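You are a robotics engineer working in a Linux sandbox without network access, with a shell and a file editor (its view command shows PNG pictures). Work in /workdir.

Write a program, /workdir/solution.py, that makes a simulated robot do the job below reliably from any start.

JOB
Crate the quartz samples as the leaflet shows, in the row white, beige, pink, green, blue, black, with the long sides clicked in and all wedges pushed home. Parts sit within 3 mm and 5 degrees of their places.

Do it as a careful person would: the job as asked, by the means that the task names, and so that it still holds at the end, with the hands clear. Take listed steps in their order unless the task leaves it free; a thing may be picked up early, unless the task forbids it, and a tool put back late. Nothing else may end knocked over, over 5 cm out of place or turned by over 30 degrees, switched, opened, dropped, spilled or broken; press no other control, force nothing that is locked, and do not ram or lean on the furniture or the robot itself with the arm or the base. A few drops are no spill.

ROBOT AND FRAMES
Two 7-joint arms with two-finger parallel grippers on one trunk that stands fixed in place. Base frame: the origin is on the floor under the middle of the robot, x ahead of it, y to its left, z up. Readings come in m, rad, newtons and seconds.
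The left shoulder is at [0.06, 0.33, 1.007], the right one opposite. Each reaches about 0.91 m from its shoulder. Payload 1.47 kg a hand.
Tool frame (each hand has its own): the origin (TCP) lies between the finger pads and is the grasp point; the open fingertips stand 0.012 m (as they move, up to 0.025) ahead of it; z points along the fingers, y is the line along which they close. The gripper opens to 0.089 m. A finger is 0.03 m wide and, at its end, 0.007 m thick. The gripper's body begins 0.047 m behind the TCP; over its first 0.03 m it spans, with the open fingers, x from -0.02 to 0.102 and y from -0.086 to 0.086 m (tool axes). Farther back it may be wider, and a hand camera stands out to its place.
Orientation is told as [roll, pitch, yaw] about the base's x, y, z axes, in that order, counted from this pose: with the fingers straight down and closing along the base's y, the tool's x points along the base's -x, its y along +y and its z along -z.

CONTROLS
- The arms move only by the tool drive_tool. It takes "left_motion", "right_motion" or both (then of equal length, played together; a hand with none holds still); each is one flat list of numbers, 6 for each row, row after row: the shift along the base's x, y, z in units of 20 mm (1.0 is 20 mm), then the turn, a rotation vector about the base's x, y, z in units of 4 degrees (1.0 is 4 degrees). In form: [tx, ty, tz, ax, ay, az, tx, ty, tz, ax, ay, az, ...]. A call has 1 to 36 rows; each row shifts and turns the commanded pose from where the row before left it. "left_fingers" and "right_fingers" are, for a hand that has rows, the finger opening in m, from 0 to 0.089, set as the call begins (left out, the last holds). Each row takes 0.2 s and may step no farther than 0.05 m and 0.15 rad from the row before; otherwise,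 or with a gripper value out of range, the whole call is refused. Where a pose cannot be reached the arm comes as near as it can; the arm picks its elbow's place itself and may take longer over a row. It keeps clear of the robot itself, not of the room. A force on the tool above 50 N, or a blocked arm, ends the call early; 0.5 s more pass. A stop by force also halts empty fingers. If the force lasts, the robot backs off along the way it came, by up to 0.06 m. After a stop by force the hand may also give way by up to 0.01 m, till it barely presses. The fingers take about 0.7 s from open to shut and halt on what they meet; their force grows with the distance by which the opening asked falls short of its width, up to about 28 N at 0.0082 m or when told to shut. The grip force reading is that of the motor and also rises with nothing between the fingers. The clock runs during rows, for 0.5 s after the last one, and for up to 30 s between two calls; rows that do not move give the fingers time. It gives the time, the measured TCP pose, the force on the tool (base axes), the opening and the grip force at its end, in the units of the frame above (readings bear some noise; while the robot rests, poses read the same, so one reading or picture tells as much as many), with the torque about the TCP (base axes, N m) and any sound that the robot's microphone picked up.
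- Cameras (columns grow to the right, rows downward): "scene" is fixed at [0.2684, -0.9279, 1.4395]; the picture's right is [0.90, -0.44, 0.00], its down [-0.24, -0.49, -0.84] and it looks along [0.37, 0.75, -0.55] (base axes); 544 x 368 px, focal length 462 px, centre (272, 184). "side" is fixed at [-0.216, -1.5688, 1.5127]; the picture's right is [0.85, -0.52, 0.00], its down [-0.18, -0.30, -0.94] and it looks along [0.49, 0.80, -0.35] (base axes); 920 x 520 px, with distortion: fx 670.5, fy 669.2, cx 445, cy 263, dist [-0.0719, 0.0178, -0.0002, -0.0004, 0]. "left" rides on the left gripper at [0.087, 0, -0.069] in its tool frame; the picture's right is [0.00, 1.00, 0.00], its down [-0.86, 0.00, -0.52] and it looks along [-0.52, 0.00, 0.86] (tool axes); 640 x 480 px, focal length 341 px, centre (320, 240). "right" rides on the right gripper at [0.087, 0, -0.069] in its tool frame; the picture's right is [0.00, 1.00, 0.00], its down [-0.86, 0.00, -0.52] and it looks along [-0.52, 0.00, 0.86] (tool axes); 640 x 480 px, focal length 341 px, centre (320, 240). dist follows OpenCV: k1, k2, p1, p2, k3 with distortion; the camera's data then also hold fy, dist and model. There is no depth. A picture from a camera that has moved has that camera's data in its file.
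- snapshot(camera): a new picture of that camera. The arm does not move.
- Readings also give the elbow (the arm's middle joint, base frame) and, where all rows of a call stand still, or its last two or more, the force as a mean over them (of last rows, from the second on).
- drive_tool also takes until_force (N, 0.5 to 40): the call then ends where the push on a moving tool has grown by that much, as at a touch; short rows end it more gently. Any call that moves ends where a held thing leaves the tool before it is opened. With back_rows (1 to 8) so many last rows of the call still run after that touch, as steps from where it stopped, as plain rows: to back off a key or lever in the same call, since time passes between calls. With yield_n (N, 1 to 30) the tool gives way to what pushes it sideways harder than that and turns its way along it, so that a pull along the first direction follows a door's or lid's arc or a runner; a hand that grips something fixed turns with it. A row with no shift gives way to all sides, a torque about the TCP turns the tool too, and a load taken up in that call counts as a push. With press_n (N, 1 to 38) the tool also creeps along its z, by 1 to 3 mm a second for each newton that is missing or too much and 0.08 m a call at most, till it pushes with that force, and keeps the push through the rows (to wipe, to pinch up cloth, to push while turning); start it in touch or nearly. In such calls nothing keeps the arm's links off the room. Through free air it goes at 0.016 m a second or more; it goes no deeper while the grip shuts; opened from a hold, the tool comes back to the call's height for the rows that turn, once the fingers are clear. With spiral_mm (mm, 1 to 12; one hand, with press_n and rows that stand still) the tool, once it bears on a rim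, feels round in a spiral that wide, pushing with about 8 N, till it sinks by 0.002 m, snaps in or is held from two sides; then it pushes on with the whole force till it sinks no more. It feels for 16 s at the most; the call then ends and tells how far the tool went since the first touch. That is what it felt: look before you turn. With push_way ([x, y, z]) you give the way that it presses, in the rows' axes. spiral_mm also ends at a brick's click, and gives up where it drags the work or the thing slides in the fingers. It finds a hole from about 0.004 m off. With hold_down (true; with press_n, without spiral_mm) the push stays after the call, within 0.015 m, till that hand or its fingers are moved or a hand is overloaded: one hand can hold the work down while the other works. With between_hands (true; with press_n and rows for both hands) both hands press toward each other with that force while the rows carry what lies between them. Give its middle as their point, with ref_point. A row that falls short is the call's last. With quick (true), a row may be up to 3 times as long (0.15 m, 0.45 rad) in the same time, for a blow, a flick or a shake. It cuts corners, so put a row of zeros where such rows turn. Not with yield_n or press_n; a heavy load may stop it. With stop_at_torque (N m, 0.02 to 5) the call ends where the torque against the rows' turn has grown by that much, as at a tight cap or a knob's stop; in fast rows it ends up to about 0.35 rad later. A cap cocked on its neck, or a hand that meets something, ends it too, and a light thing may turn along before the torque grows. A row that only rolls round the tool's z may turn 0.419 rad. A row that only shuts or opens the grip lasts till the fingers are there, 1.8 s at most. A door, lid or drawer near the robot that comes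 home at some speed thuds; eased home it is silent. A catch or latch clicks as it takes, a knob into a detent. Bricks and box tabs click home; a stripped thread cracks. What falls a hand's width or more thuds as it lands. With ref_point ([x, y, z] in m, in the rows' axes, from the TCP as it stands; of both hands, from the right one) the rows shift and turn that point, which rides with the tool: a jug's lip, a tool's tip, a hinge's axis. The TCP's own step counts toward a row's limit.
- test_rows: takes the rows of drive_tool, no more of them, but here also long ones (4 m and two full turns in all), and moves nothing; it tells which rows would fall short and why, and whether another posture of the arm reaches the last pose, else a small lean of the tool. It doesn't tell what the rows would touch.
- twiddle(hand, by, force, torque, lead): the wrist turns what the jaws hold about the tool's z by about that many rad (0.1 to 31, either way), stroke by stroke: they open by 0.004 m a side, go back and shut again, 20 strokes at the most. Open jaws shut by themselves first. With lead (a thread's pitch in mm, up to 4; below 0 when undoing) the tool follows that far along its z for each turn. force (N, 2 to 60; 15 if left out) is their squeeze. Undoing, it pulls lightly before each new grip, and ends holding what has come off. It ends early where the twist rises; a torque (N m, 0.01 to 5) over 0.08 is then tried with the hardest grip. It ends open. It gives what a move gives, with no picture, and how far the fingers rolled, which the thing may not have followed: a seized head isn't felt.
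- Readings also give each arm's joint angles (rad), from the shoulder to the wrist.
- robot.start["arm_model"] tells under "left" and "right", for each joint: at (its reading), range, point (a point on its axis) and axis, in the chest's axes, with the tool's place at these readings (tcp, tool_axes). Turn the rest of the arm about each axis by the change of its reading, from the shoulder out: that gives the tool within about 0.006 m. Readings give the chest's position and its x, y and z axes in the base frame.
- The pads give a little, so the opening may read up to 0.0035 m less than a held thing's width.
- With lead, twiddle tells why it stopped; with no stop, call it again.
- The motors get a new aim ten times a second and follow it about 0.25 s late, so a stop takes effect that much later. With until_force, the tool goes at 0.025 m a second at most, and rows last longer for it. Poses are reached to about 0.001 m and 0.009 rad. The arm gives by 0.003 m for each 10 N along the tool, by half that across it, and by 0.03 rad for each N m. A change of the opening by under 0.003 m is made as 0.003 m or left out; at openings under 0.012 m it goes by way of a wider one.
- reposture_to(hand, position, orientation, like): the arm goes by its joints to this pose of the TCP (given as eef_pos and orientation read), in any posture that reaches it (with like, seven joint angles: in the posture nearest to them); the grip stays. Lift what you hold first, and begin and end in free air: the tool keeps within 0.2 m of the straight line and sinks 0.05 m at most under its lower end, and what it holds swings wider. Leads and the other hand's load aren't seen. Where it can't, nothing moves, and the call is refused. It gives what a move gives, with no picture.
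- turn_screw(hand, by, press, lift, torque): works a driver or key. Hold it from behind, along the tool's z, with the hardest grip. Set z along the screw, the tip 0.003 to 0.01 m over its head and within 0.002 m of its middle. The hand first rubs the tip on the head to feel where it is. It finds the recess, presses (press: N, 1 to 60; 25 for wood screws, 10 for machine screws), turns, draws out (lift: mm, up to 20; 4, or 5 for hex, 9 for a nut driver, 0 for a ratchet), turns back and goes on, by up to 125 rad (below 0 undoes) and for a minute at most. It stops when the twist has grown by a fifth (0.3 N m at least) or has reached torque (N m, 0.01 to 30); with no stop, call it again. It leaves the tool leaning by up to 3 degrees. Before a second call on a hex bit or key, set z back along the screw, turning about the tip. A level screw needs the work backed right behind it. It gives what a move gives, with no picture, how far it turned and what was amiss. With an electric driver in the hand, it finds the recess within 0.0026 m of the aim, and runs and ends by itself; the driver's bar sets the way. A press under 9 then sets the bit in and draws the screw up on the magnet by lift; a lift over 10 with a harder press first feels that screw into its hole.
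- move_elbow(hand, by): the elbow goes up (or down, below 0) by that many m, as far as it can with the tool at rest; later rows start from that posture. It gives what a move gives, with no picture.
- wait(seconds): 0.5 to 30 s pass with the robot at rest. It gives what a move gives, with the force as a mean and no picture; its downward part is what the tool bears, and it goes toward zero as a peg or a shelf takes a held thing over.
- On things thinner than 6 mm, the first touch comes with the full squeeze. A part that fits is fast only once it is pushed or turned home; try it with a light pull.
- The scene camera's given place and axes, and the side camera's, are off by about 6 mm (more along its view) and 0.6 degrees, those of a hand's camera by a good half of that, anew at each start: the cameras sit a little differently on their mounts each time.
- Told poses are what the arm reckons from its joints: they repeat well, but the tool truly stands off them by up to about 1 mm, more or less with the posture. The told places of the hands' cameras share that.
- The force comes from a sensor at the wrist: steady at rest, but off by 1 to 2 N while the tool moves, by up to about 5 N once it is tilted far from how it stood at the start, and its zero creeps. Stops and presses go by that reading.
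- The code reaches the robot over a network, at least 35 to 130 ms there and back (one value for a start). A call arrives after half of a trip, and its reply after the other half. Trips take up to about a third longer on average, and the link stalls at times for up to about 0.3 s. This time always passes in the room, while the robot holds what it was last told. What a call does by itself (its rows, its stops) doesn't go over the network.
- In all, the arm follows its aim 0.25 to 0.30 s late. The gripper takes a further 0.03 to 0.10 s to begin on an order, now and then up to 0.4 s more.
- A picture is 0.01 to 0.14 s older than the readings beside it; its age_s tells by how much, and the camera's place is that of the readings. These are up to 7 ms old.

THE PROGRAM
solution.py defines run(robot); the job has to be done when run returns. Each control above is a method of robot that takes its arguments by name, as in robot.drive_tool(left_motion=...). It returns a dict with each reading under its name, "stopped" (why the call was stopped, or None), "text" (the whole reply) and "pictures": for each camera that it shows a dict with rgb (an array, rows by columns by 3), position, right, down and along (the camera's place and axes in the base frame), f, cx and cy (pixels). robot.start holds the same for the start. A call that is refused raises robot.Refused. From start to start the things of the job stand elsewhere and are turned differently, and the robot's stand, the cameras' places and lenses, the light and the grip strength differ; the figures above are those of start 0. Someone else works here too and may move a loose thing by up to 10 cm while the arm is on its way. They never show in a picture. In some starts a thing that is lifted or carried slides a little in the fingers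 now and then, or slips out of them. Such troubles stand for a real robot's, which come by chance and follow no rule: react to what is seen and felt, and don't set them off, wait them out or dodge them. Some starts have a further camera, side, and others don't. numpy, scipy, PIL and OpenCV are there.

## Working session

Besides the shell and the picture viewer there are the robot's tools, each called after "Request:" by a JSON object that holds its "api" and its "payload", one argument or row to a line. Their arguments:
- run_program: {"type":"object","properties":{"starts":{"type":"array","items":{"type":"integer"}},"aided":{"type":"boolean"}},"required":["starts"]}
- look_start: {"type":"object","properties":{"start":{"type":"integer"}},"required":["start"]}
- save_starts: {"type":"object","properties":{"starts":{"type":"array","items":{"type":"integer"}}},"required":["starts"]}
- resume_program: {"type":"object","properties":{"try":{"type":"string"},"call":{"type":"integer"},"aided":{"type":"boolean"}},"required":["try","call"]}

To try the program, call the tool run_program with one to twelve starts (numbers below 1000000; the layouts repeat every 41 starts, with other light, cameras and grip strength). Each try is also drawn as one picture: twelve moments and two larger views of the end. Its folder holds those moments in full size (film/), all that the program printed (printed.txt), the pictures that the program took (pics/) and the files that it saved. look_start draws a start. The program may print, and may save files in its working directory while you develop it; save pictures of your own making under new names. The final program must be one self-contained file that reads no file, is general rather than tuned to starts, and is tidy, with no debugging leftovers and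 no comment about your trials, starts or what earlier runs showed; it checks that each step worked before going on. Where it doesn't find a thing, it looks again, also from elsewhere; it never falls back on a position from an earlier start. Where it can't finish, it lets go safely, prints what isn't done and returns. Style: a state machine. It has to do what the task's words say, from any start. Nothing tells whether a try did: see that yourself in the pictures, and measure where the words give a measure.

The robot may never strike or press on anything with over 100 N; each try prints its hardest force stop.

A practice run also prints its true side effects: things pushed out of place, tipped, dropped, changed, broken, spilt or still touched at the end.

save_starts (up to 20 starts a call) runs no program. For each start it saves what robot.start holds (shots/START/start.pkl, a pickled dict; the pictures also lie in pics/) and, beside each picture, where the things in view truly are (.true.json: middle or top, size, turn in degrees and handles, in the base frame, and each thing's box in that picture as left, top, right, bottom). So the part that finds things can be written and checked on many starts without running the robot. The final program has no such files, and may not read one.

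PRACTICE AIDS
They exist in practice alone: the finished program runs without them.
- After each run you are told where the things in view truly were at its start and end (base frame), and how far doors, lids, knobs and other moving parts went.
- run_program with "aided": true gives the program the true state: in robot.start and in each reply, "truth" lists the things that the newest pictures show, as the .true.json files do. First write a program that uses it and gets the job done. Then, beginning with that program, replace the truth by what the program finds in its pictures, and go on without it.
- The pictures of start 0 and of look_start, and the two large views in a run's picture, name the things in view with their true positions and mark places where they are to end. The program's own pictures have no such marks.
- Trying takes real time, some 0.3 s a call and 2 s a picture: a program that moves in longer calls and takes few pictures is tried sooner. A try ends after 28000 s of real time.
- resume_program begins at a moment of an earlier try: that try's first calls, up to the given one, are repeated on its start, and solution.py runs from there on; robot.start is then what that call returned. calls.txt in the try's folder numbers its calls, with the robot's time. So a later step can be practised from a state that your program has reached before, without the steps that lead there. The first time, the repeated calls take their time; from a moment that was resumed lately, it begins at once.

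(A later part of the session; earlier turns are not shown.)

```bash
cd /workdir && cat src/c_vision.py
```

```text
# --------------------------------------------------------------------------
# Vision
# --------------------------------------------------------------------------

class Picture:
    """One picture, with the camera's told pose and its arm's correction to it."""

    def __init__(self, data, arm, blinds):
        self.rgb = np.asarray(data["rgb"])
        self.height, self.width = self.rgb.shape[:2]
        self.told = np.eye(4)
        self.told[:3, :3] = Rotation.from_matrix(np.c_[data["right"], data["down"], data["along"]]).as_matrix()
        self.told[:3, 3] = data["position"]
        self.focal = data["f"]
        self.centre = np.array([data["cx"], data["cy"]]) - 0.5
        self.arm, self.blinds = arm, blinds
        self.smooth = cv2.GaussianBlur(self.rgb.astype(np.float32), (0, 0), 0.8)
        self.smooth /= np.percentile(self.smooth[::4, ::4].mean(2), 85)

    def red(self):
        red, green, blue = self.smooth.transpose(2, 0, 1)
        return red - green - np.maximum(green - blue, 0) > 0.45 * red + 0.02

    def blue(self):
        return self.smooth[..., 2] > 1.1 * self.smooth[..., 0] + 0.02

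    def paper(self):
        return (self.smooth[..., 2] > 0.78 * self.smooth[..., 0]) & (self.smooth[..., 2] > 0.5)

    @property
    def pose(self):
        return shifted(self.told @ self.arm.mount, self.arm.bias)

    @property
    def eye(self):
        return self.pose[:3, 3]

    def project(self, points, pose=None):
        """Pixels and depths of points in the base frame."""
        local = apply(inverse(self.pose if pose is None else pose), points)
        return local[..., :2] / np.maximum(local[..., 2:], 1e-3) * self.focal + self.centre, local[..., 2]

    def contains(self, points, border=3):
        pixels, depth = self.project(points)
        return (depth > 0.02) & np.all((pixels >= border) & (pixels <= np.array([self.width, self.height]) - 1 - border), -1)

    def shows(self, points, obstacles):
        """Which points are in the frame and hidden neither by the obstacles nor by the robot."""
        seen = self.contains(points)
        seen[seen] = ~Boxes.joined([obstacles, self.blinds]).hide(self.eye, points[seen])
        return seen

    def on_level(self, pixels, height):
        """Where the rays through pixels meet a level plane."""
        pixels = np.atleast_2d(pixels)
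        rays = np.c_[(pixels - self.centre) / self.focal, np.ones(len(pixels))] @ self.pose[:3, :3].T
        return self.eye + rays * (height - self.eye[2]) / np.minimum(rays[:, 2:], -1e-3)

    def sample(self, pixels):
        """Colours at a two-dimensional array of pixels."""
        return cv2.remap(self.smooth, pixels.astype(np.float32), None, cv2.INTER_LINEAR, borderMode=cv2.BORDER_REPLICATE)

    def values(self, layer, points, obstacles):
        """What one of the picture's layers holds at those of the points that it shows."""
        columns, rows = np.round(self.project(points[self.shows(points, obstacles)])[0]).astype(int).T
        return getattr(self, layer)[rows, columns]


def visible_edges(picture, shape, pose, obstacles):
    """Indices of the shape's edge points that a picture should show."""
    points = apply(pose, shape.points)
    to_eye = unit(apply(inverse(pose), picture.eye) - shape.points)
    facing = np.einsum("nkj,nj->nk", shape.normals, to_eye).max(1) > 0.02
    across = np.abs((to_eye * shape.tangents).sum(1)) < 0.97
    index = np.nonzero(facing & across)[0]
    solid = Boxes.joined([obstacles, shape.boxes.grown(-0.25 * MM).at(pose)])
    return index[picture.shows(points[index], solid)]


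def edge_lines(picture, shape, pose, index):
    """Pixels of edge points, and unit normals of their edges in the picture."""
    pixels = picture.project(apply(pose, shape.points[index]))[0]
    along = unit(picture.project(apply(pose, shape.points[index] + MM * shape.tangents[index]))[0] - pixels)
    return pixels, np.c_[-along[:, 1], along[:, 0]]


def edge_strengths(picture, pixels, normals, span):
    """Strength of the edges that run the right way, every half pixel across each line."""
    offsets = np.arange(-span - 1.5, span + 1.51, 0.5)
    grid = pixels[:, None] + offsets[:, None] * normals[:, None]
    along = np.c_[normals[:, 1], -normals[:, 0]][:, None]
    before, middle, after = (picture.sample(grid + k * along) for k in (-1.0, 0.0, 1.0))
    profile = (before + middle + after) / 3
    across = np.linalg.norm(profile[:, 4:] - profile[:, :-4], axis=2)
    slant = np.linalg.norm(after - before, axis=2)[:, 2:-2]
    return offsets[2:-2], np.maximum(across - slant, 0)


def nearest_edges(picture, pixels, normals, span, faint=0.035):
    """For each line the offset of the likeliest edge across it, and its strength (0: none)."""
    offsets, strength = edge_strengths(picture, pixels, normals, span)
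    left, middle, right = strength[:, :-2], strength[:, 1:-1], strength[:, 2:]
    peaks = (middle >= left) & (middle > right) & (middle > faint)
    appeal = peaks * np.sqrt(np.minimum(middle, 0.4)) * np.exp(-(offsets[1:-1] / span) ** 2)
    rows, best = np.arange(len(pixels)), appeal.argmax(1)
    left, middle, right = left[rows, best], middle[rows, best], right[rows, best]
    finer = 0.25 * (left - right) / np.minimum(left - 2 * middle + right, -1e-6)
    return offsets[1:-1][best] + finer, middle * peaks[rows, best]


@dataclass
class Fit:
    pose: np.ndarray
    share: float           # of the visible edge points, the share that lie on an edge
    count: int             # edge points that should be visible
    doubt: np.ndarray      # standard deviations of the six freedoms


def fit_edges(shape, guess, pictures, obstacles, slack, spans=(6, 4, 2.5, 1.5, 1.5), pivot=None, anchor=None):
    """Move a shape till its edges lie on those of the pictures.

    slack gives, in the shape's axes, how far (mm) and by how much (degrees) it may
    be off the anchor pose; a zero fixes that freedom.
    """
    pivot = frame(shape.middle if pivot is None else pivot)
    anchor = guess if anchor is None else anchor
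    slack = np.maximum(np.array(slack, float) * np.repeat([MM, DEG], 3), 1e-7)
    pose, share, count, matrix = guess, 0.0, 0, np.diag(slack ** -2)
    for turn, span in enumerate(spans):
        if turn in (0, 2):
            indices = [visible_edges(picture, shape, pose, obstacles) for picture in pictures]
        rows, misses, strengths = [], [], []
        for picture, index in zip(pictures, indices):
            if not len(index):
                continue
            pixels, normals = edge_lines(picture, shape, pose, index)
            miss, strength = nearest_edges(picture, pixels, normals, span)
            to_camera = inverse(picture.pose) @ pose
            local = apply(to_camera, shape.points[index])
            pull = np.c_[normals, -(normals * local[:, :2]).sum(1) / local[:, 2]] * picture.focal / local[:, 2:]
            pull = pull @ to_camera[:3, :3]
            rows.append(np.c_[pull, np.cross(shape.points[index] - pivot[:3, 3], pull)])
            misses.append(miss)
            strengths.append(strength)
        if not rows:
            return Fit(guess, 0.0, 0, slack)
        rows, misses, strengths = np.concatenate(rows), np.concatenate(misses), np.concatenate(strengths)
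        drift, step = offset_from(anchor @ pivot, pose @ pivot), np.zeros(6)
        for _ in range(5):
            weights = np.minimum(strengths / 0.15, 1) / (1 + ((misses - rows @ step) / (0.35 * span)) ** 2) ** 2
            matrix = (rows.T * weights) @ rows + np.diag(slack ** -2)
            step = np.linalg.solve(matrix, (rows.T * weights) @ misses - drift / slack ** 2)
        pose = pose @ pivot @ frame(step[:3], step[3:]) @ inverse(pivot)
        share = np.mean(np.minimum(strengths / 0.08, 1) * np.exp(-((misses - rows @ step) / 1.0) ** 2))
        count = len(misses)
    return Fit(pose, float(share), count, np.sqrt(np.diag(np.linalg.inv(matrix))))


def calibrate(arm, pictures, station, obstacles):
    """Find how an arm's camera sits on its mount, and the base, from pictures of the base."""
    prior = np.repeat([4 * MM, 0.4 * DEG], 3)
    mount = offset_from(np.eye(4), arm.mount)
    for _ in range(2):
        seen = []
        for picture in pictures:
            fit = fit_edges(BASE, station, [picture], obstacles, (10, 10, 5, 1, 1, 2), (14, 9, 5, 3, 2, 1.5))
            if fit.share < 0.55:
                continue
            index = visible_edges(picture, BASE, fit.pose, obstacles)
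            pixels, normals = edge_lines(picture, BASE, fit.pose, index)
            miss, strength = nearest_edges(picture, pixels, normals, 1.5)
            good = strength > 0.06
            seen.append((picture, BASE.points[index][good], (pixels + miss[:, None] * normals)[good], normals[good]))
        if len(seen) < 3:
            return None

        def misses(values, start=station, seen=seen):
            base, camera = start @ frame(values[:3], (0, 0, values[3])), frame(values[4:7], values[7:])
            errors = [((picture.project(apply(base, points), picture.told @ camera)[0] - found) * normals).sum(1)
                      for picture, points, found, normals in seen]
            return np.concatenate(errors + [values[4:] / prior])

        values = least_squares(misses, np.r_[np.zeros(4), mount], loss="soft_l1", f_scale=0.5, x_scale=MM).x
        station, mount = station @ frame(values[:3], (0, 0, values[3])), values[4:]
        arm.mount = frame(mount[:3], mount[3:])
    return station


def skin_values(pictures, layer, shape, pose, obstacles, boxes=slice(None)):
    """A layer's values on the visible faces of some of a shape's boxes."""
    solid = Boxes.joined([obstacles.grown(MM), shape.boxes.at(pose)])
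    points = apply(pose, shape.skin[boxes].reshape(-1, 3))
    return np.concatenate([picture.values(layer, points, solid) for picture in pictures])


def edge_map(pictures, plane, obstacles):
    """Strength and doubled direction of the edges that the pictures agree on in a level plane."""
    total, views = np.zeros((3,) + plane.shape[:2], np.float32), np.zeros(plane.shape[:2], np.float32)
    coarse = plane[::3, ::3]
    for picture in pictures:
        seen = picture.shows(coarse.reshape(-1, 3), obstacles).reshape(coarse.shape[:2]).astype(np.uint8)
        if not seen.any():
            continue
        seen = cv2.resize(cv2.erode(seen, np.ones((2, 2))), views.shape[::-1], interpolation=cv2.INTER_NEAREST)
        view = cv2.GaussianBlur(picture.sample(picture.project(plane)[0]), (0, 0), 0.8)
        dx, dy = cv2.Sobel(view, -1, 1, 0) / 8, cv2.Sobel(view, -1, 0, 1) / 8
        tensor = np.array([dx * dx + dy * dy, dx * dx - dy * dy, 2 * dx * dy]).sum(3)
        total += tensor / (tensor[0] + 0.0006) * seen
        views += seen
    return total[1:] / np.maximum(views, 1)


def outline_matches(shape, rest, pictures, region, obstacles, yaws, count, cell=0.002):
    """Poses at which the outline of a shape's top face best matches the pictures.

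    rest is the shape's pose on a level floor; region is x0, x1, y0, y1 and that floor's height.
    """
    points, normals = apply(rest, shape.points), shape.normals @ rest[:3, :3].T
    upward = normals[..., 2].max(1) > 0.99
    levels, counts = np.unique(points[upward, 2].round(4), return_counts=True)
    level = levels[counts >= 0.8 * counts.max()].max()
    on_top = upward & (np.abs(points[:, 2] - level) < 1e-4)
    points, (tx, ty, _) = points[on_top, :2], (shape.tangents[on_top] @ rest[:3, :3].T).T

    x0, x1, y0, y1, floor = region
    xs, ys = np.meshgrid(np.arange(x0, x1, cell), np.arange(y0, y1, cell))
    pad = int(np.linalg.norm(points, axis=1).max() / cell) + 2
    edges = edge_map(pictures, np.dstack([xs, ys, np.full(xs.shape, floor + level)]), obstacles)
    edges = np.pad(edges, ((0, 0), (pad, pad), (pad, pad)))
    best, best_yaw = np.zeros(xs.shape, np.float32), np.zeros(xs.shape)
    for yaw in yaws:
        score = np.zeros(xs.shape, np.float32)
        cells = np.round(points @ frame(rotvec=(0, 0, yaw))[:2, :2].T / cell).astype(int) + pad
        for (i, j), angle in zip(cells, 2 * (np.arctan2(ty, tx) + yaw)):
            window = edges[:, j:j + xs.shape[0], i:i + xs.shape[1]]
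            score -= math.cos(angle) * window[0] + math.sin(angle) * window[1]
        best_yaw[score > best] = yaw
        best = np.maximum(best, score)
    found = []
    for _ in range(count):
        j, i = np.unravel_index(best.argmax(), best.shape)
        found.append(frame((xs[j, i], ys[j, i], floor), (0, 0, best_yaw[j, i])) @ rest)
        best[np.hypot(xs - xs[j, i], ys - ys[j, i]) < 0.02] = 0
    return found


def slack_on_floor(pose, shift, turn):
    """Slack for a fit in which a part slides and turns on a level floor."""
    upright = np.abs(pose[2, :3]) > 0.7
    return np.r_[np.where(upright, 0.7, shift), np.where(upright, turn, 0.5)]


def red_patches(picture, floor, obstacles):
    """Where on a floor the wedge-sized red patches are that no known thing accounts for."""
    _, labels, stats, _ = cv2.connectedComponentsWithStats(picture.red.astype(np.uint8))
    patches = []
    for label in np.nonzero(stats[1:, 4] > 25)[0] + 1:
        pixels = np.argwhere(labels == label)[:, ::-1]
        sample = picture.on_level(pixels[::max(1, len(pixels) // 150)], floor + 9 * MM)
        free = sample[~obstacles.hide(picture.eye, sample)]
        if len(free) > 0.2 * len(sample):
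            area = len(pixels) * len(free) / len(sample) * (picture.project(free.mean(0))[1] / picture.focal) ** 2
            if 120 < area / MM ** 2 < 2600 and np.linalg.norm(free - free.mean(0), axis=1).max() < 0.07:
                patches.append(free)
    return patches


def wedge_matches(patch, picture, floor, rests, obstacles, count):
    """Poses at which a wedge best covers a red patch and nothing else."""
    beyond = picture.eye + 1.5 * (patch - picture.eye)
    weights = WEDGE.shape.boxes.halves.prod(1)
    centre = weights @ WEDGE.shape.boxes.centres / weights.sum()
    scored = []
    for rest, yaw in itertools.product(rests, np.arange(0, 360, 15) * DEG):
        pose = frame((0, 0, floor), (0, 0, yaw)) @ rest
        pose = shifted(pose, (patch.mean(0) - apply(pose, centre)) * (1, 1, 0))
        red = skin_values([picture], "red", WEDGE.shape, pose, obstacles)
        covered = WEDGE.shape.boxes.at(pose).hide(picture.eye, beyond).mean()
        scored.append((covered * red.sum() / max(len(red), 1), pose))
    return [pose for _, pose in sorted(scored, key=lambda match: -match[0])[:count]]
```

```bash
cd /workdir && cat src/d_arm.py src/e_scene.py
```

```text
# --------------------------------------------------------------------------
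# An arm
# --------------------------------------------------------------------------

class Arm:
    """Moves one arm and keeps its latest readings."""

    def __init__(self, robot, name):
        self.robot, self.name = robot, name
        self.side = 1 if name == "left" else -1
        chest = np.array(robot.start["chest axes"]).T
        self.shoulder = robot.start["chest position"] + chest @ robot.start["arm_model"][name]["point"][0]
        self.mount = np.eye(4)     # correction to its camera's told pose
        self.bias = np.zeros(3)    # correction to all its told positions
        self.held, self.grasp = None, None
        self.read(robot.start)

    def read(self, reply):
        self.pose = frame(reply[f"{self.name}_eef_pos"] + self.bias)
        self.pose[:3, :3] = Rotation.from_euler("xyz", reply[f"{self.name}_orientation"]).as_matrix() @ HAND_DOWN
        self.width = reply[f"{self.name}_grip_width"]
        self.force = np.array(reply[f"{self.name}_force"])
        self.torque = np.array(reply[f"{self.name}_torque"])
        self.stopped, self.text = reply["stopped"], reply["text"]

    def play(self, rows, fingers=None, **options):
        """Run rows of shifts and turns; tell whether they ran to their end."""
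        rows = np.array(rows) / np.repeat([0.02, 4 * DEG], 3)
        if fingers is not None:
            options[f"{self.name}_fingers"] = float(np.clip(fingers, 0, WIDE_OPEN))
        for first in range(0, len(rows), 36):
            motion = {f"{self.name}_motion": rows[first:first + 36].ravel().tolist()}
            self.read(self.robot.drive_tool(**motion, **options))
            if self.stopped:
                return False
        return True

    def follow(self, poses, pace=0.04, rest=0, **options):
        """Go through poses in straight steps."""
        rows = []
        for start, end in itertools.pairwise([self.pose, *poses]):
            shift, turn = step_between(start, end)
            count = int(max(np.linalg.norm(shift), 0.29 * np.linalg.norm(turn)) / pace) + 1
            rows += [np.r_[shift, turn] / count] * count
        return self.play(rows + [np.zeros(6)] * rest, **options)

    def rest(self, rows=2, **options):
        return self.play(np.zeros((rows, 6)), **options)

    def settle(self, goal, point=(0, 0, 0), within=0.4 * MM, tries=4):
        """Nudge the tool till a point that rides with it stands where the goal has it."""
        for _ in range(tries):
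            miss = apply(goal, point) - apply(self.pose, point)
            turn = step_between(self.pose, goal)[1]
            askew = np.linalg.norm(turn) > 0.006
            if np.linalg.norm(miss) < within and not askew:
                return
            self.follow([goal if askew else shifted(self.pose, miss)], pace=0.01, rest=1)

    def is_at(self, goal, within=4 * MM):
        shift, turn = step_between(self.pose, goal)
        return np.linalg.norm(shift) < within and np.linalg.norm(turn) < 10 * within

    def stretch(self, pose):
        """Distance from the shoulder to the wrist that a tool pose asks for."""
        axis = pose[:3, 2]
        way = pose[:3, 3] - WRIST_BEHIND * axis - self.shoulder
        along = way @ axis
        return math.hypot(math.sqrt(max(way @ way - along ** 2, 0)) - WRIST_ASIDE, along)

    def bearing(self, pose):
        way = pose[:3, 3] - WRIST_BEHIND * pose[:3, 2] - self.shoulder
        return math.atan2(way[1], way[0])

    def coordinates(self, pose):
        """Position, lean and heading; the heading is unwrapped as the last joint turns."""
        x, y, z = pose[:3, 2]
        lean = np.array([y, -x, 0]) * math.atan2(math.hypot(x, y), -z) / max(math.hypot(x, y), 1e-9)
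        heading = yaw_of(frame(rotvec=-lean)[:3, :3] @ pose[:3, :3] @ HAND_DOWN)
        bearing = self.bearing(pose)
        return np.r_[pose[:3, 3], lean[:2], bearing + (heading - bearing) % (2 * np.pi)]

    def roll(self, pose):
        """Turn of the last joint from the middle of its range."""
        return self.coordinates(pose)[5] - self.bearing(pose) - np.pi

    def reaches(self, pose, stretch=FULL_STRETCH):
        return (0.27 < self.stretch(pose) < stretch and pose[0, 3] > 0.24 and self.side * pose[1, 3] > -0.3
                and abs(self.roll(pose)) < FULL_ROLL)

    def limbs(self, pose):
        """Boxes for the wrist and the forearm at a tool pose."""
        wrist = pose[:3, 3] - WRIST_BEHIND * pose[:3, 2]
        back = unit(self.shoulder + 0.1 * UP - wrist)
        aside = unit(np.array([-back[1], back[0], 0]))
        axes = np.array([back, aside, np.cross(back, aside)]).T
        return Boxes(np.array([wrist + 0.03 * back, wrist + 0.2 * back]), np.array([axes, axes]),
                     np.array([(0.08, 0.09, 0.055), (0.12, 0.06, 0.05)]))

    def boxes(self, pose=None, hand=None):
        pose = self.pose if pose is None else pose
        hand = hand_boxes(self.width) if hand is None else hand
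        return Boxes.joined([hand.at(pose), self.limbs(pose)])


def tool_pose(coordinates):
    pose = frame(coordinates[:3], (coordinates[3], coordinates[4], 0)) @ frame(rotvec=(0, 0, coordinates[5]))
    pose[:3, :3] = pose[:3, :3] @ HAND_DOWN
    return pose


# --------------------------------------------------------------------------
# Routes
# --------------------------------------------------------------------------

class Router:
    """Finds a way between two tool poses that is in reach and clear of things."""
    SCALE = np.array([1, 1, 1, 0.25, 0.25, 0.15])
    MARGIN = 0.014

    def __init__(self, arm, hand, obstacles, start, goal):
        self.arm, self.hand, self.obstacles = arm, hand, obstacles
        self.ends = [arm.coordinates(start), arm.coordinates(goal)]
        self.end_gaps = [self.gap(start), self.gap(goal)]
        self.stretch = max(FULL_STRETCH, arm.stretch(start), arm.stretch(goal)) + 0.5 * MM
        self.roll = max(FULL_ROLL, abs(arm.roll(start)), abs(arm.roll(goal))) + 3 * DEG
        self.random = np.random.default_rng(0)

    def gap(self, pose):
        return self.arm.boxes(pose, self.hand).clearance(self.obstacles, 0.04)

    def distance(self, a, b):
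        return np.linalg.norm((a - b) * self.SCALE, axis=-1)

    def room(self, point):
        """Clearance beyond what is asked for here; less is asked close to either end."""
        pose = tool_pose(point)
        if (not 0.25 < self.arm.stretch(pose) < self.stretch or point[0] < 0.22
                or abs(point[5] - self.arm.bearing(pose) - np.pi) > self.roll):
            return -1
        asked = min(gap - 0.5 * MM + 0.2 * max(self.distance(point, end) - 0.025, 0)
                    for gap, end in zip(self.end_gaps, self.ends))
        return self.gap(pose) - min(asked, self.MARGIN)

    def advance(self, a, b):
        """The share of the straight way from a to b that is free."""
        length, done, ahead = max(self.distance(a, b), 1e-9), 0.0, 0.0
        while done < 1:
            room = self.room(a + ahead * (b - a))
            if room < 0:
                break
            done, ahead = ahead, min(1.0, ahead + max(0.8 * room, 0.005) / length)
        return done

    def is_free(self, way):
        return all(self.advance(a, b) == 1 for a, b in itertools.pairwise(way))

    def over_the_top(self):
        start, goal = self.ends
        for height in max(start[2], goal[2]) + np.array([0, 0.025, 0.05, 0.08, 0.11, 0.15]):
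            way = [start, np.r_[start[:2], height, start[3:]], np.r_[goal[:2], height, goal[3:]], goal]
            if self.is_free(way):
                return way
        return None

    def grow_trees(self, rounds):
        """Two random trees, one from each end, that grow till they meet."""
        trees = [[(end, None)] for end in self.ends]

        def extend(tree, target):
            nearest = int(self.distance(np.array([point for point, _ in tree]), target).argmin())
            origin = tree[nearest][0]
            share = self.advance(origin, target)
            if share < 1 and share * self.distance(origin, target) < 0.01:
                return 0
            tree.append((origin + (share if share == 1 else 0.85 * share) * (target - origin), nearest))
            return share

        def branch(tree, index=-1):
            point, parent = tree[index]
            return [point] + ([] if parent is None else branch(tree, parent))

        for turn in range(rounds):
            own, other = trees[turn % 2], trees[1 - turn % 2]
            target = own[self.random.integers(len(own))][0] + self.random.uniform(0.2, 1) * (
                self.random.normal((-0.02, 0, 0.07, 0, -0.1, 0), (0.07, 0.09, 0.05, 0.15, 0.15, 0.2)))
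            if np.hypot(*target[3:5]) < 65 * DEG and extend(own, target) and extend(other, own[-1][0]) == 1:
                return branch(trees[0])[::-1] + branch(trees[1])[1:]
        return None

    def shortened(self, way):
        short, index = [way[0]], 0
        while index < len(way) - 1:
            index = next(k for k in range(len(way) - 1, index, -1) if k == index + 1 or self.is_free([way[index], way[k]]))
            short.append(way[index])
        return short

    def find(self, rounds=400):
        """Tool poses 0.2 s apart, slower near things and at corners; None if there is no way."""
        way = self.ends if self.is_free(self.ends) else self.over_the_top() or self.grow_trees(rounds)
        if way is None:
            return None
        poses = []
        for a, b in itertools.pairwise(self.shortened(way)):
            length = max(np.linalg.norm((b - a)[:3]), 0.29 * (np.linalg.norm((b - a)[3:5]) + abs((b - a)[5])), 1e-9)
            done, pace = 0.0, 0.004
            while done < length:
                gap = self.gap(tool_pose(a + done / length * (b - a)))
                pace = min(np.clip(1.3 * gap, 0.01, 0.038), pace + 0.012, 0.012 + 0.5 * (length - done))
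                done = min(length, done + pace)
                poses.append(tool_pose(a + done / length * (b - a)))
            poses.append(poses[-1])
        return poses

# --------------------------------------------------------------------------
# What is where
# --------------------------------------------------------------------------

@dataclass(eq=False)
class Part:
    kind: Kind
    pose: np.ndarray
    colour: str = ""
    seated: bool = False

    @property
    def boxes(self):
        return self.kind.shape.boxes.at(self.pose)

    @property
    def middle(self):
        return apply(self.pose, self.kind.shape.middle)


@dataclass(eq=False)
class Seat:
    kind: Kind
    place: np.ndarray      # from the middle of the base's top
    colour: str = ""
    part: Part = None

    def __str__(self):
        x, y = self.place[:2, 3]
        where = ["far"] * int(x > 0) + ["near"] * int(x < 0) + ["left"] * int(y > 0) + ["right"] * int(y < 0)
        return " ".join(([self.colour] if self.colour else where) + [self.kind.name])


def leaflet_steps():
    """The seats, in the leaflet's order."""
    return ([Seat(COMB, spot(x, 0, -11, 90)) for x in (26, -26)]
            + [Seat(SAMPLE, spot(0, 82.5 - 33 * k, 8), colour) for k, colour in enumerate(ROW)]
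            + [Seat(SIDE, spot(x, 0, -11, 90)) for x in (53.5, -53.5)]
            + [Seat(END, spot(0, y, 0)) for y in (-104.5, 104.5)]
            + [Seat(BATTEN, spot(x, 0, 89, 90)) for x in (26, -26)]
            + [Seat(LID, spot(0, 0, 104, 90))]
            + [Seat(WEDGE, spot(x, y, 113, yaw)) for x, yaw in ((70, 180), (-70, 0)) for y in (-55, 55)])


class Scene:
    """The base's pose, the leaflet's, and the parts that are known."""

    def __init__(self):
        self.station = None
        self.leaflet = None
        self.parts = []
        self.surveyed = False

    def at(self, x, y, z):
        return apply(self.station, np.array([x, y, z]) * MM)

    def fixtures(self):
        sets = [boxes.at(self.station) for boxes in (BENCH, BASE.boxes, STANDS)]
        if self.leaflet is not None:
            sets.append(LEAFLET.boxes.at(self.leaflet))
        return Boxes.joined(sets)

    def solids(self, *without):
        return Boxes.joined([self.fixtures()] + [part.boxes for part in self.parts if part not in without])

    def obstacles(self, *without):
        """What the hands keep clear of; before the survey, all the room that things might take."""
        if self.surveyed:
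            return self.solids(*without)
        return UNSURVEYED.at(self.station)


def viewpoints(arm, target, distances, stretch=0.62):
    """Tool poses in reach from which the camera has the target in the clear part of its picture."""
    way = target - arm.shoulder
    bearing = math.atan2(way[1], way[0])
    turn = frame(rotvec=(0, 0, bearing))[:3, :3]
    poses = []
    for roll, outward, aside in itertools.product(range(-144, 145, 36), (-20, 0, 12, 24, 36, 50), (0, -22, 22)):
        lean = turn @ np.array([aside, -outward, 0]) * DEG
        pose = tool_pose(np.r_[0, 0, 0, lean[:2], bearing + np.pi + roll * DEG])
        for distance in distances:
            view = shifted(pose, target - apply(pose @ CAMERA_IN_TOOL, distance * unit(np.array([0, -0.22, 1]))))
            if arm.reaches(view, stretch):
                poses.append(view)
    return poses


def slope_of_view(pose, target):
    """Angle of the camera's line of sight from the vertical."""
    return math.acos(unit((pose @ CAMERA_IN_TOOL)[:3, 3] - target)[2])
```

```bash
cd /workdir && cat src/f_plan.py src/h_job.py src/y_dev.py src/z_exp2.py tools/lib.py tools/build.sh
```

```text
# --------------------------------------------------------------------------
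# Planning a grasp
# --------------------------------------------------------------------------

HALF_TURN = spot(0, 0, 0, 180)


@dataclass
class Grip:
    pose: np.ndarray       # of the tool, in the part's frame
    width: float
    cost: float


def grip_pose(point, closing, tilt, floor, width):
    """The tool over a point, tilted about the closing line, its lowest corner at the floor's height."""
    approach = frame(rotvec=tilt * closing)[:3, :3] @ -UP
    beyond = (point[2] - floor - 0.013 * abs(math.sin(tilt))) / math.cos(tilt)
    pose = frame(point + approach * (beyond - tip_ahead(width)))
    pose[:3, :3] = np.array([np.cross(closing, approach), closing, approach]).T
    return pose


@functools.cache
def upright_grips(kind):
    """Grips on an upright part's two faces, by which it can go into its seat."""
    grips = []
    for (along, top, floor, cost), tilt, side in itertools.product(kind.holds, kind.tilts, (1, -1)):
        point = np.array([along, 0, (top + floor) / 2]) * MM
        for sign in {1, -1} if tilt else {1}:
            pose = grip_pose(point, np.array([0.0, side, 0]), sign * tilt * DEG, floor * MM, kind.thickness * MM)
            if hand_boxes(kind.thickness * MM + 2 * MM).at(pose).clearance(kind.shape.boxes) > 0.9 * MM:
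                grips.append(Grip(pose, kind.thickness * MM, cost + (tilt / 25) ** 2))
    return grips


@dataclass
class Plan:
    arm: Arm
    part: Part
    grip: Grip
    opening: float         # of the fingers as they come down
    before: np.ndarray     # tool poses from which the hand comes in,
    pick: np.ndarray       # at which it shuts,
    lifted: np.ndarray     # and at which the part is free
    goal: np.ndarray       # the part's pose at the end
    entry: np.ndarray      # from there to where it waits before it goes in
    cost: float


def strain(arm, pose):
    """How awkward a tool pose is for the arm; infinite if it is out of reach."""
    if not arm.reaches(pose):
        return np.inf
    return (max(arm.stretch(pose) - 0.58, 0) / 0.04) ** 2 + (max(abs(arm.roll(pose)) / DEG - 115, 0) / 40) ** 2


def least_gap(arm, hand, start, end, obstacles):
    """The least clearance of the hand while it shifts from one pose to another."""
    shift = end[:3, 3] - start[:3, 3]
    shares = np.linspace(0, 1, int(np.linalg.norm(shift) / 0.015) + 2)
    return min(arm.boxes(shifted(start, share * shift), hand).clearance(obstacles, 0.01) for share in shares)


def way_out(arm, pose, width, obstacles, lengths=(0.06, 0.04)):
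    """The best straight way for an open hand to leave a pose, and its clearance."""
    best = (None, -np.inf)
    for length, way in itertools.product(lengths, (-pose[:3, 2], UP)):
        out = shifted(pose, length * way)
        if arm.reaches(out):
            gap = least_gap(arm, hand_boxes(width), pose, out, obstacles)
            if gap > best[1] + MM:
                best = (out, gap)
    return best


def tightness(gap):
    return np.inf if gap < 0.4 * MM else 2 * max(1 - gap / 0.004, 0) ** 2


def pick_option(arm, part, grip, lean, obstacles):
    """Opening, poses and cost of taking a part by a grip; None if the hand has no room."""
    pivot = frame((0, 0, 8 * MM))
    pick = part.pose @ pivot @ frame(rotvec=(lean * DEG, 0, 0)) @ inverse(pivot) @ grip.pose
    if part.kind.loose:
        pick = shifted(pick, abs(lean) * 0.3 * MM * UP)
    lift = (part.kind.drawn_out + 6) * MM * (UP if part.kind.loose else (pick @ inverse(grip.pose))[:3, 2])
    lifted = shifted(pick, lift)
    cost = strain(arm, pick) + strain(arm, lifted) / 2 + abs(lean)
    return None if cost == np.inf else (pick, lifted, cost)


def plan_move(scene, arms, part, goals, entry, grips, leans=(0,), obstacles=None):
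    """The easiest way to take a part to one of the goals, or None."""
    obstacles = scene.obstacles(part) if obstacles is None else obstacles
    options = []
    for arm, grip in itertools.product(arms, grips):
        puts = [(strain(arm, goal @ grip.pose) + strain(arm, shifted(goal, entry) @ grip.pose) / 2, goal) for goal in goals]
        for lean in leans if min(cost for cost, _ in puts) < np.inf else ():
            option = pick_option(arm, part, grip, lean, obstacles)
            if option:
                options += [(grip.cost + option[2] + cost, arm, grip, option, goal) for cost, goal in puts if cost < np.inf]
    best = None
    for cost, arm, grip, (pick, lifted, _), goal in sorted(options, key=lambda option: option[0]):
        if best and cost >= best.cost:
            break
        place = goal @ grip.pose
        cost += tightness(least_gap(arm, hand_boxes(grip.width), place, shifted(place, entry), obstacles))
        if cost < np.inf:
            cost += tightness(way_out(arm, place, grip.width + 0.005, obstacles)[1]) / 2
        if cost == np.inf:
            continue
        for extra, penalty in ((0.024, 0), (0.016, 0.1), (0.01, 0.4), (0.006, 1)):
            opening = min(grip.width + extra, WIDE_OPEN)
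            before, gap = way_out(arm, pick, opening, obstacles)
            total = cost + penalty + tightness(gap)
            if total < (best.cost if best else np.inf):
                best = Plan(arm, part, grip, opening, before, pick, lifted, goal, entry, total)
    return best


def seat_goals(scene, seat):
    """The poses in which a part may sit in a seat, and the way from them to where it waits."""
    pose = scene.station @ seat.place
    if seat.kind is WEDGE:
        return [pose], pose[:3, :3] @ np.array([-seat.kind.sunk_in - 4, 0, 1.5]) * MM
    return [pose, pose @ HALF_TURN], (seat.kind.sunk_in + 5) * MM * UP


def plan_seating(scene, arms, part, seat, obstacles=None):
    goals, entry = seat_goals(scene, seat)
    return plan_move(scene, arms, part, goals, entry, upright_grips(part.kind), part.kind.leans, obstacles)


# --------------------------------------------------------------------------
# The job
# --------------------------------------------------------------------------

class Trouble(Exception):
    """A step did not work."""


class Job:
    def __init__(self, robot):
        self.robot = robot
        self.arms = [Arm(robot, "left"), Arm(robot, "right")]
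        self.scene = Scene()
        self.seats = leaflet_steps()
        self.seat = self.plan = None

    def note(self, *words):
        print(*words)

    def other(self, arm):
        return self.arms[self.arms[0] is arm]

    def picture(self, arm, data):
        blinds = [finger_boxes(arm.width).grown(2 * MM).at(arm.pose), self.other(arm).boxes()]
        return Picture(data, arm, Boxes.joined(blinds))

    def look(self, arm):
        return self.picture(arm, self.robot.snapshot(camera=arm.name)["pictures"][arm.name])

    def obstacles(self, arm):
        return Boxes.joined([self.scene.obstacles(arm.held), self.other(arm).boxes().grown(0.02)])

    def route(self, arm, goal, fingers=None, rounds=400):
        hand = [hand_boxes(round(width, 3)) for width in {arm.width, arm.width if fingers is None else fingers}]
        if arm.held:
            hand.append(arm.held.kind.shape.boxes.at(inverse(arm.grasp)))
        return Router(arm, Boxes.joined(hand), self.obstacles(arm), arm.pose, goal).find(rounds)

    def travel(self, arm, goal, fingers=None):
        poses = self.route(arm, goal, fingers)
        if poses is None:
            raise Trouble("no free way")
        if not arm.follow(poses, fingers=fingers):
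            raise Trouble(f"stopped on the way: {arm.stopped}")
        if not arm.is_at(goal, 6 * MM):
            raise Trouble("the arm fell short")

    def park(self, arm):
        goal = tool_pose([0.36, arm.side * 0.56, 1.1, 0, -0.3, np.pi])
        if not arm.is_at(goal, 0.03):
            self.travel(arm, goal, WIDE_OPEN)

    def find_base(self):
        pictures = [self.picture(arm, self.robot.start["pictures"][arm.name]) for arm in self.arms]
        nothing = Boxes.of([])
        fits = []
        for picture in pictures:
            for _, guess in top_face_candidates(BASE, 0, [picture], (0.3, 0.95, -0.4, 0.4, 0.776), nothing,
                                                np.arange(-12, 12.1, 2) * DEG, 2):
                fits.append(fit_edges(BASE, guess, [picture], nothing, (10, 10, 5, 0, 0, 3)))
        self.scene.station = max(fits, key=lambda fit: fit.share * fit.count).pose

    def calibrate(self, arm):
        target = self.scene.at(0, 0, 0)
        obstacles = self.obstacles(arm)
        views = [view for view in viewpoints(arm, target, (0.23, 0.29)) if slope_of_view(view, target) < 42 * DEG
                 and arm.boxes(view, hand_boxes(WIDE_OPEN)).clearance(obstacles) > 0.01]
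        chosen = [min(views, key=lambda view: slope_of_view(view, target) + abs(arm.roll(view)))]
        for _ in range(4):
            chosen.append(max(views, key=lambda view: min(np.linalg.norm(view[:3, :3] - c[:3, :3]) for c in chosen)))
        pictures = []
        for view in sorted(chosen, key=lambda view: arm.roll(view) * np.sign(-arm.roll(arm.pose))):
            self.travel(arm, view, WIDE_OPEN)
            pictures.append(self.look(arm))
        arm.station = calibrate(arm, pictures, self.scene.station, Boxes.of([]))
        self.scene.station = arm.station
        return pictures

    def survey(self, arm, spots):
        pictures = []
        for x, y in spots:
            target = self.scene.at(x, y, BENCH_Z)
            obstacles = self.obstacles(arm)
            views = sorted(viewpoints(arm, target, (0.36, 0.42)),
                           key=lambda view: slope_of_view(view, target) + 0.3 * abs(arm.roll(view)))
            view = next(view for view in views if arm.boxes(view, hand_boxes(WIDE_OPEN)).clearance(obstacles) > 0.01)
            self.travel(arm, view, WIDE_OPEN)
            pictures.append(self.look(arm))
        return pictures

import pickle, time, base64, copy, zlib
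np.set_printoptions(precision=2, suppress=True, linewidth=200)
class Spy:
    def __init__(s, robot, first=0):
        s.robot=robot; s.start=robot.start; s.Refused=robot.Refused; s.n=first; s.truth=robot.start.get('truth',[]); s.t0=time.time()
    def __getattr__(s, name):
        if name.startswith('__') or name=='robot': raise AttributeError(name)
        f=getattr(s.robot,name)
        def call(**kw):
            r=f(**kw); s.n+=1
            if 'truth' in r: s.truth=r['truth']
            if name=='drive_tool':
                h='left' if 'left_motion' in kw else 'right'
                opts=' '.join(f'{k.split("_")[-1]}={np.round(v,4)}' for k,v in kw.items() if not k.endswith('motion'))
                extra=[l.split('; the commanded')[0].replace('the force on the tool changed by as much as was asked','FORCE') for l in r['text'].split('\n') if not l.startswith(('left_','right_','clock','chest')) and 'joints allow' not in l]
                print(f"   #{s.n} t={r['clock']} {h[0]} rows={len(kw[h+'_motion'])//6} {opts} pos={np.array(r[h+'_eef_pos'])*1000} F={r[h+'_force']} T={r[h+'_torque']} w={r[h+'_grip_width']*1000:.1f} g={r[h+'_grasp_force']} J={np.round(np.array(r[h+'_joint angles'])/DEG).astype(int)}", ' | '.join(extra))
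            else: print(f"   #{s.n} {name} {kw if name!='test_rows' else r['text']}")
            return r
        return call
def mmdeg(v): return np.array(v)/np.repeat([MM,DEG],3)
def draw(pic,items,obst=None,k=2):
    im=cv2.resize(np.ascontiguousarray(pic.rgb[...,::-1]),None,fx=k,fy=k,interpolation=cv2.INTER_CUBIC)
    for it in items:
        shape,pose=it[:2]; col=it[2] if len(it)>2 else (0,255,0)
        idx=visible_edges(pic,shape,pose,obst or Boxes.of([]))
        if len(idx):
            px,n=edge_lines(pic,shape,pose,idx)
            for p,nn in zip(px,n):
                t=np.array([nn[1],-nn[0]])*1.5; a=((p+0.5)*k-0.5+t)*16; b=((p+0.5)*k-0.5-t)*16
                cv2.line(im,tuple(a.astype(int)),tuple(b.astype(int)),col,1,cv2.LINE_AA,4)
    return im
def part_from_truth(t):
    c=np.array(t['centre']); n=t['name']; yaw=t['yaw']*DEG
    if 'wedge' in n:
        p=frame(c,(0,0,yaw+np.pi/2))@frame((-0.015,0,-0.010)); return Part(WEDGE,p)
    if 'batten' in n: return Part(BATTEN,frame(c,(0,0,yaw))@frame((0,0,-0.0075)))
    if 'lid' in n: return Part(LID,frame(c,(0,0,yaw))@frame((0,0,-0.0135)))
def run(robot):
    spy=Spy(robot); job=Job(spy); sc=job.scene
    loose={}
    def note_truth():
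        for t in spy.truth:
            p=part_from_truth(t)
            if p: p.pose[2,3]=0.74; loose[tuple(t['centre'])]=p
    note_truth()
    job.find_base(); left,right=job.arms
    job.park(right); job.calibrate(left); note_truth(); job.park(left); job.calibrate(right); note_truth()
    right.bias=left.station[:3,3]-right.station[:3,3]; right.pose=shifted(right.pose,right.bias); sc.station=left.station
    print('station',sc.station[:3,3]*1000,'bias',right.bias*1000)
    for k,st in((COMB,COMB_STANDS),(SIDE,SIDE_STANDS),(END,END_STANDS)): sc.parts+=[Part(k,sc.station@x) for x in st]
    sc.parts+=[Part(SAMPLE,sc.station@x,c) for x,c in zip(SAMPLE_STANDS,'beige green black white blue pink'.split())]
    sc.parts+=list(loose.values()); sc.surveyed=True
    def shot(name,pic,items,ob): cv2.imwrite(f'ov_{spy.n:03d}_{name}.jpg',draw(pic,items,ob))
    for seat in job.seats:
        print('=====',seat,'real',round(time.time()-spy.t0))
        plans=[pl for p in sc.parts if p.kind is seat.kind and p.colour==seat.colour and not p.seated for pl in [plan_seating(sc,job.arms,p,seat)] if pl]
        if not plans: print('NO PLAN'); continue
        plan=min(plans,key=lambda p:p.cost); arm,part,kind=plan.arm,plan.part,seat.kind
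        print('plan',arm.name,plan.cost,mmdeg(offset_from(np.eye(4),plan.grip.pose)),plan.opening)
        job.park(job.other(arm)); job.travel(arm,plan.before,plan.opening)
        pic=job.look(arm)
        fit=fit_edges(kind.shape,part.pose,[pic],sc.solids(part),(4,3,0.7,0.5,0,3),(10,6,4,2.5,1.5,1.5))
        print('pre fit',mmdeg(offset_from(part.pose,fit.pose)),fit.share,fit.count,mmdeg(fit.doubt)); shot('pre',pic,[(kind.shape,fit.pose)],sc.solids(part))
        change=fit.pose@inverse(part.pose); part.pose=fit.pose
        before,pick,lifted=(change@p for p in(plan.before,plan.pick,plan.lifted))
        arm.follow([before],pace=0.02)
        arm.follow([pick],pace=0.005,until_force=6); arm.settle(pick)
        arm.rest(3,fingers=0)
        arm.held=part; arm.grasp=plan.grip.pose.copy()
        rel=offset_from(arm.grasp,inverse(plan.pick@inverse(plan.grip.pose))@inverse(change)@arm.pose); print('grasp off',mmdeg(rel))
        arm.grasp=arm.grasp@frame((rel[0],0,rel[2]),(0,rel[4],0))
        arm.follow([shifted(arm.pose,lifted[:3,3]-pick[:3,3])],pace=0.008)
        hover=shifted(plan.goal,plan.entry)
        job.travel(arm,hover@arm.grasp); arm.settle(hover@arm.grasp,inverse(arm.grasp)[:3,3])
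        pic=job.look(arm); guess=arm.pose@inverse(arm.grasp)
        fit=fit_edges(kind.shape,guess,[pic],sc.solids(part),(4,1,4,0.7,4,0.7),(8,5,3,2,1.5,1.5),pivot=arm.grasp[:3,3])
        bfit=fit_edges(BASE,sc.station,[pic],Boxes.joined([kind.shape.boxes.at(fit.pose)]+[p.boxes for p in sc.parts if p is not part]),(1,1,1,0,0,0.3),(4,3,2,1.5))
        print('hand fit',mmdeg(offset_from(guess,fit.pose)),fit.share,fit.count,mmdeg(fit.doubt)); print('base fit',mmdeg(offset_from(sc.station,bfit.pose)),bfit.share,bfit.count,mmdeg(bfit.doubt))
        shot('hover',pic,[(kind.shape,fit.pose),(BASE,bfit.pose,(0,0,255))],Boxes.joined([sc.solids(part),kind.shape.boxes.grown(-0.0003).at(fit.pose)]))
        arm.grasp=inverse(fit.pose)@arm.pose
        foot=inverse(arm.grasp)[:3,3]
        arm.settle(hover@arm.grasp,foot)
        def where(tag):
            o=mmdeg(offset_from(plan.goal,arm.pose@inverse(arm.grasp))); print(tag,o); return o
        where('hover')
        way=-unit(plan.entry)
        if kind is WEDGE:
            arm.follow([shifted(plan.goal,0.8*MM*UP+3*MM*way)@arm.grasp],pace=0.003,until_force=8); where('in')
            arm.follow([shifted(arm.pose,12*MM*plan.goal[:3,0])],pace=0.001,until_force=30); where('pushed')
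        else:
            arm.follow([shifted(arm.pose,-plan.entry-3*MM*UP)],pace=0.003,until_force=5); o=where('down')
            if o[2]>2.5:
                arm.rest(2,press_n=10,spiral_mm=3,push_way=[0,0,-1]); o=where('spiral')
            if kind is SIDE:
                arm.follow([shifted(arm.pose,-14*MM*UP)],pace=0.001,until_force=36); o=where('pressed')
                arm.rest(2); where('rest')
                arm.follow([shifted(arm.pose,14*MM*UP)],pace=0.001,until_force=40 if arm.force[2]>36 else max(1,arm.force[2])+4); where('pulled')
                arm.follow([plan.goal@arm.grasp],pace=0.001); where('back')
        width=plan.grip.width+0.005
        arm.rest(3,fingers=width); arm.held=None; part.pose=plan.goal; part.seated=True
        out,gap=way_out(arm,arm.pose,width,sc.obstacles(part))
        arm.follow([out],pace=0.012)
        pic=job.look(arm)
        fit=fit_edges(kind.shape,part.pose,[pic],sc.solids(part),(3,2,3,2,1,2),(8,5,3,2,1.5,1.5))
        print('after fit',mmdeg(offset_from(part.pose,fit.pose)),fit.share,fit.count,mmdeg(fit.doubt)); shot('after',pic,[(kind.shape,fit.pose)],sc.solids(part))
    for a in job.arms: job.park(a)
import glob,json,pickle,sys,time
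src=''.join(open(f).read() for f in sorted(glob.glob('/workdir/src/[a-x]_*.py')))
exec(compile(src,'core','exec'))
sys.path.insert(0,'/workdir/tools')
from truth import truth
from mont import mont
np.set_printoptions(precision=4,suppress=True,linewidth=160)
class FakeArm:
    def __init__(s): s.mount=np.eye(4); s.bias=np.zeros(3)
CAM_IN_TOOL=np.eye(4); CAM_IN_TOOL[:3,:3]=Rotation.from_matrix(np.array([[0,1,0],[-0.855,0,-0.519],[-0.519,0,0.855]]).T).as_matrix(); CAM_IN_TOOL[:3,3]=[0.087,0,-0.069]
def load(path,arm=None,width=0.089):
    path=path.replace('.png','')
    d=json.load(open(path+'.json')); d['rgb']=cv2.imread(path+'.png')[...,::-1].copy()
    p=Picture(d,arm or FakeArm(),Boxes.of([]))
    p.blinds=finger_boxes(width).grown(0.003).at(p.told@inverse(CAM_IN_TOOL)); return p
def draw(pic,items,obst=None,k=2):
    im=cv2.resize(np.ascontiguousarray(pic.rgb[...,::-1]),None,fx=k,fy=k,interpolation=cv2.INTER_CUBIC)
    for it in items:
        shape,pose=it[:2]; col=it[2] if len(it)>2 else (0,255,0)
        idx=visible_edges(pic,shape,pose,obst or Boxes.of([]))
        if len(idx):
            px,n=edge_lines(pic,shape,pose,idx)
            for p,nn in zip(px,n):
                t=np.array([nn[1],-nn[0]])*1.5; a=((p+0.5)*k-0.5+t)*16; b=((p+0.5)*k-0.5-t)*16
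                cv2.line(im,tuple(a.astype(int)),tuple(b.astype(int)),col,1,cv2.LINE_AA,4)
    return im
def robot_of(s):
    class R: start=pickle.load(open(f'/workdir/shots/{s}/start.pkl','rb'))
    return R
def part_from_truth(t):
    c=np.array(t['centre']); n=t['name']; yaw=t['yaw']*DEG
    if 'wedge' in n:
        p=frame(c,(0,0,yaw+np.pi/2))@frame((-0.015,0,-0.010)); return Part(WEDGE,p)
    if 'batten' in n: return Part(BATTEN,frame(c,(0,0,yaw))@frame((0,0,-0.0075)))
    if 'lid' in n: return Part(LID,frame(c,(0,0,yaw))@frame((0,0,-0.0135)))
def true_scene(s):
    P,th=truth(s); sc=Scene(); sc.station=frame(P); sc.surveyed=True
    for k,st in((COMB,COMB_STANDS),(SIDE,SIDE_STANDS),(END,END_STANDS)): sc.parts+=[Part(k,sc.station@x) for x in st]
    sc.parts+=[Part(SAMPLE,sc.station@x,c) for x,c in zip(SAMPLE_STANDS,'beige green black white blue pink'.split())]
    for t in th:
        p=part_from_truth(t)
        if p: p.pose[2,3]=0.74; sc.parts.append(p)
    return sc
def survey_of(run):
    s=int(run.split('start')[1]); cal=pickle.load(open(f'/workdir/runs/{run}/cal.pkl','rb'))
    arms={}
    for n in cal:
        a=FakeArm(); a.mount=cal[n][0]; a.bias=cal['left'][1][:3,3]-cal[n][1][:3,3]; arms[n]=a
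    pics=[load(f,arms[f.split('_')[-1][:-4]]) for f in sorted(glob.glob(f'/workdir/runs/{run}/pics/*_left.png')+glob.glob(f'/workdir/runs/{run}/pics/*_right.png')) if '/000_' not in f]
    tr=true_scene(s); sc=Scene(); sc.station=cal['left'][1]; sc.surveyed=True
    for k,st in((COMB,COMB_STANDS),(SIDE,SIDE_STANDS),(END,END_STANDS),(SAMPLE,SAMPLE_STANDS)): sc.parts+=[Part(k,sc.station@x) for x in st]
    return sc,pics,tr
RUNS='007_start8 007_start29 009_start18 009_start12 009_start22 009_start25 009_start33 009_start34 009_start3 010_start36'.split()
#!/bin/bash
# usage: build.sh [tail]
cd /workdir; cat src/[a-x]_*.py ${1:+src/y_dev.py src/$1.py} > solution.py; python3 -c "import ast;ast.parse(open('/workdir/solution.py').read())"; wc -l solution.py
```

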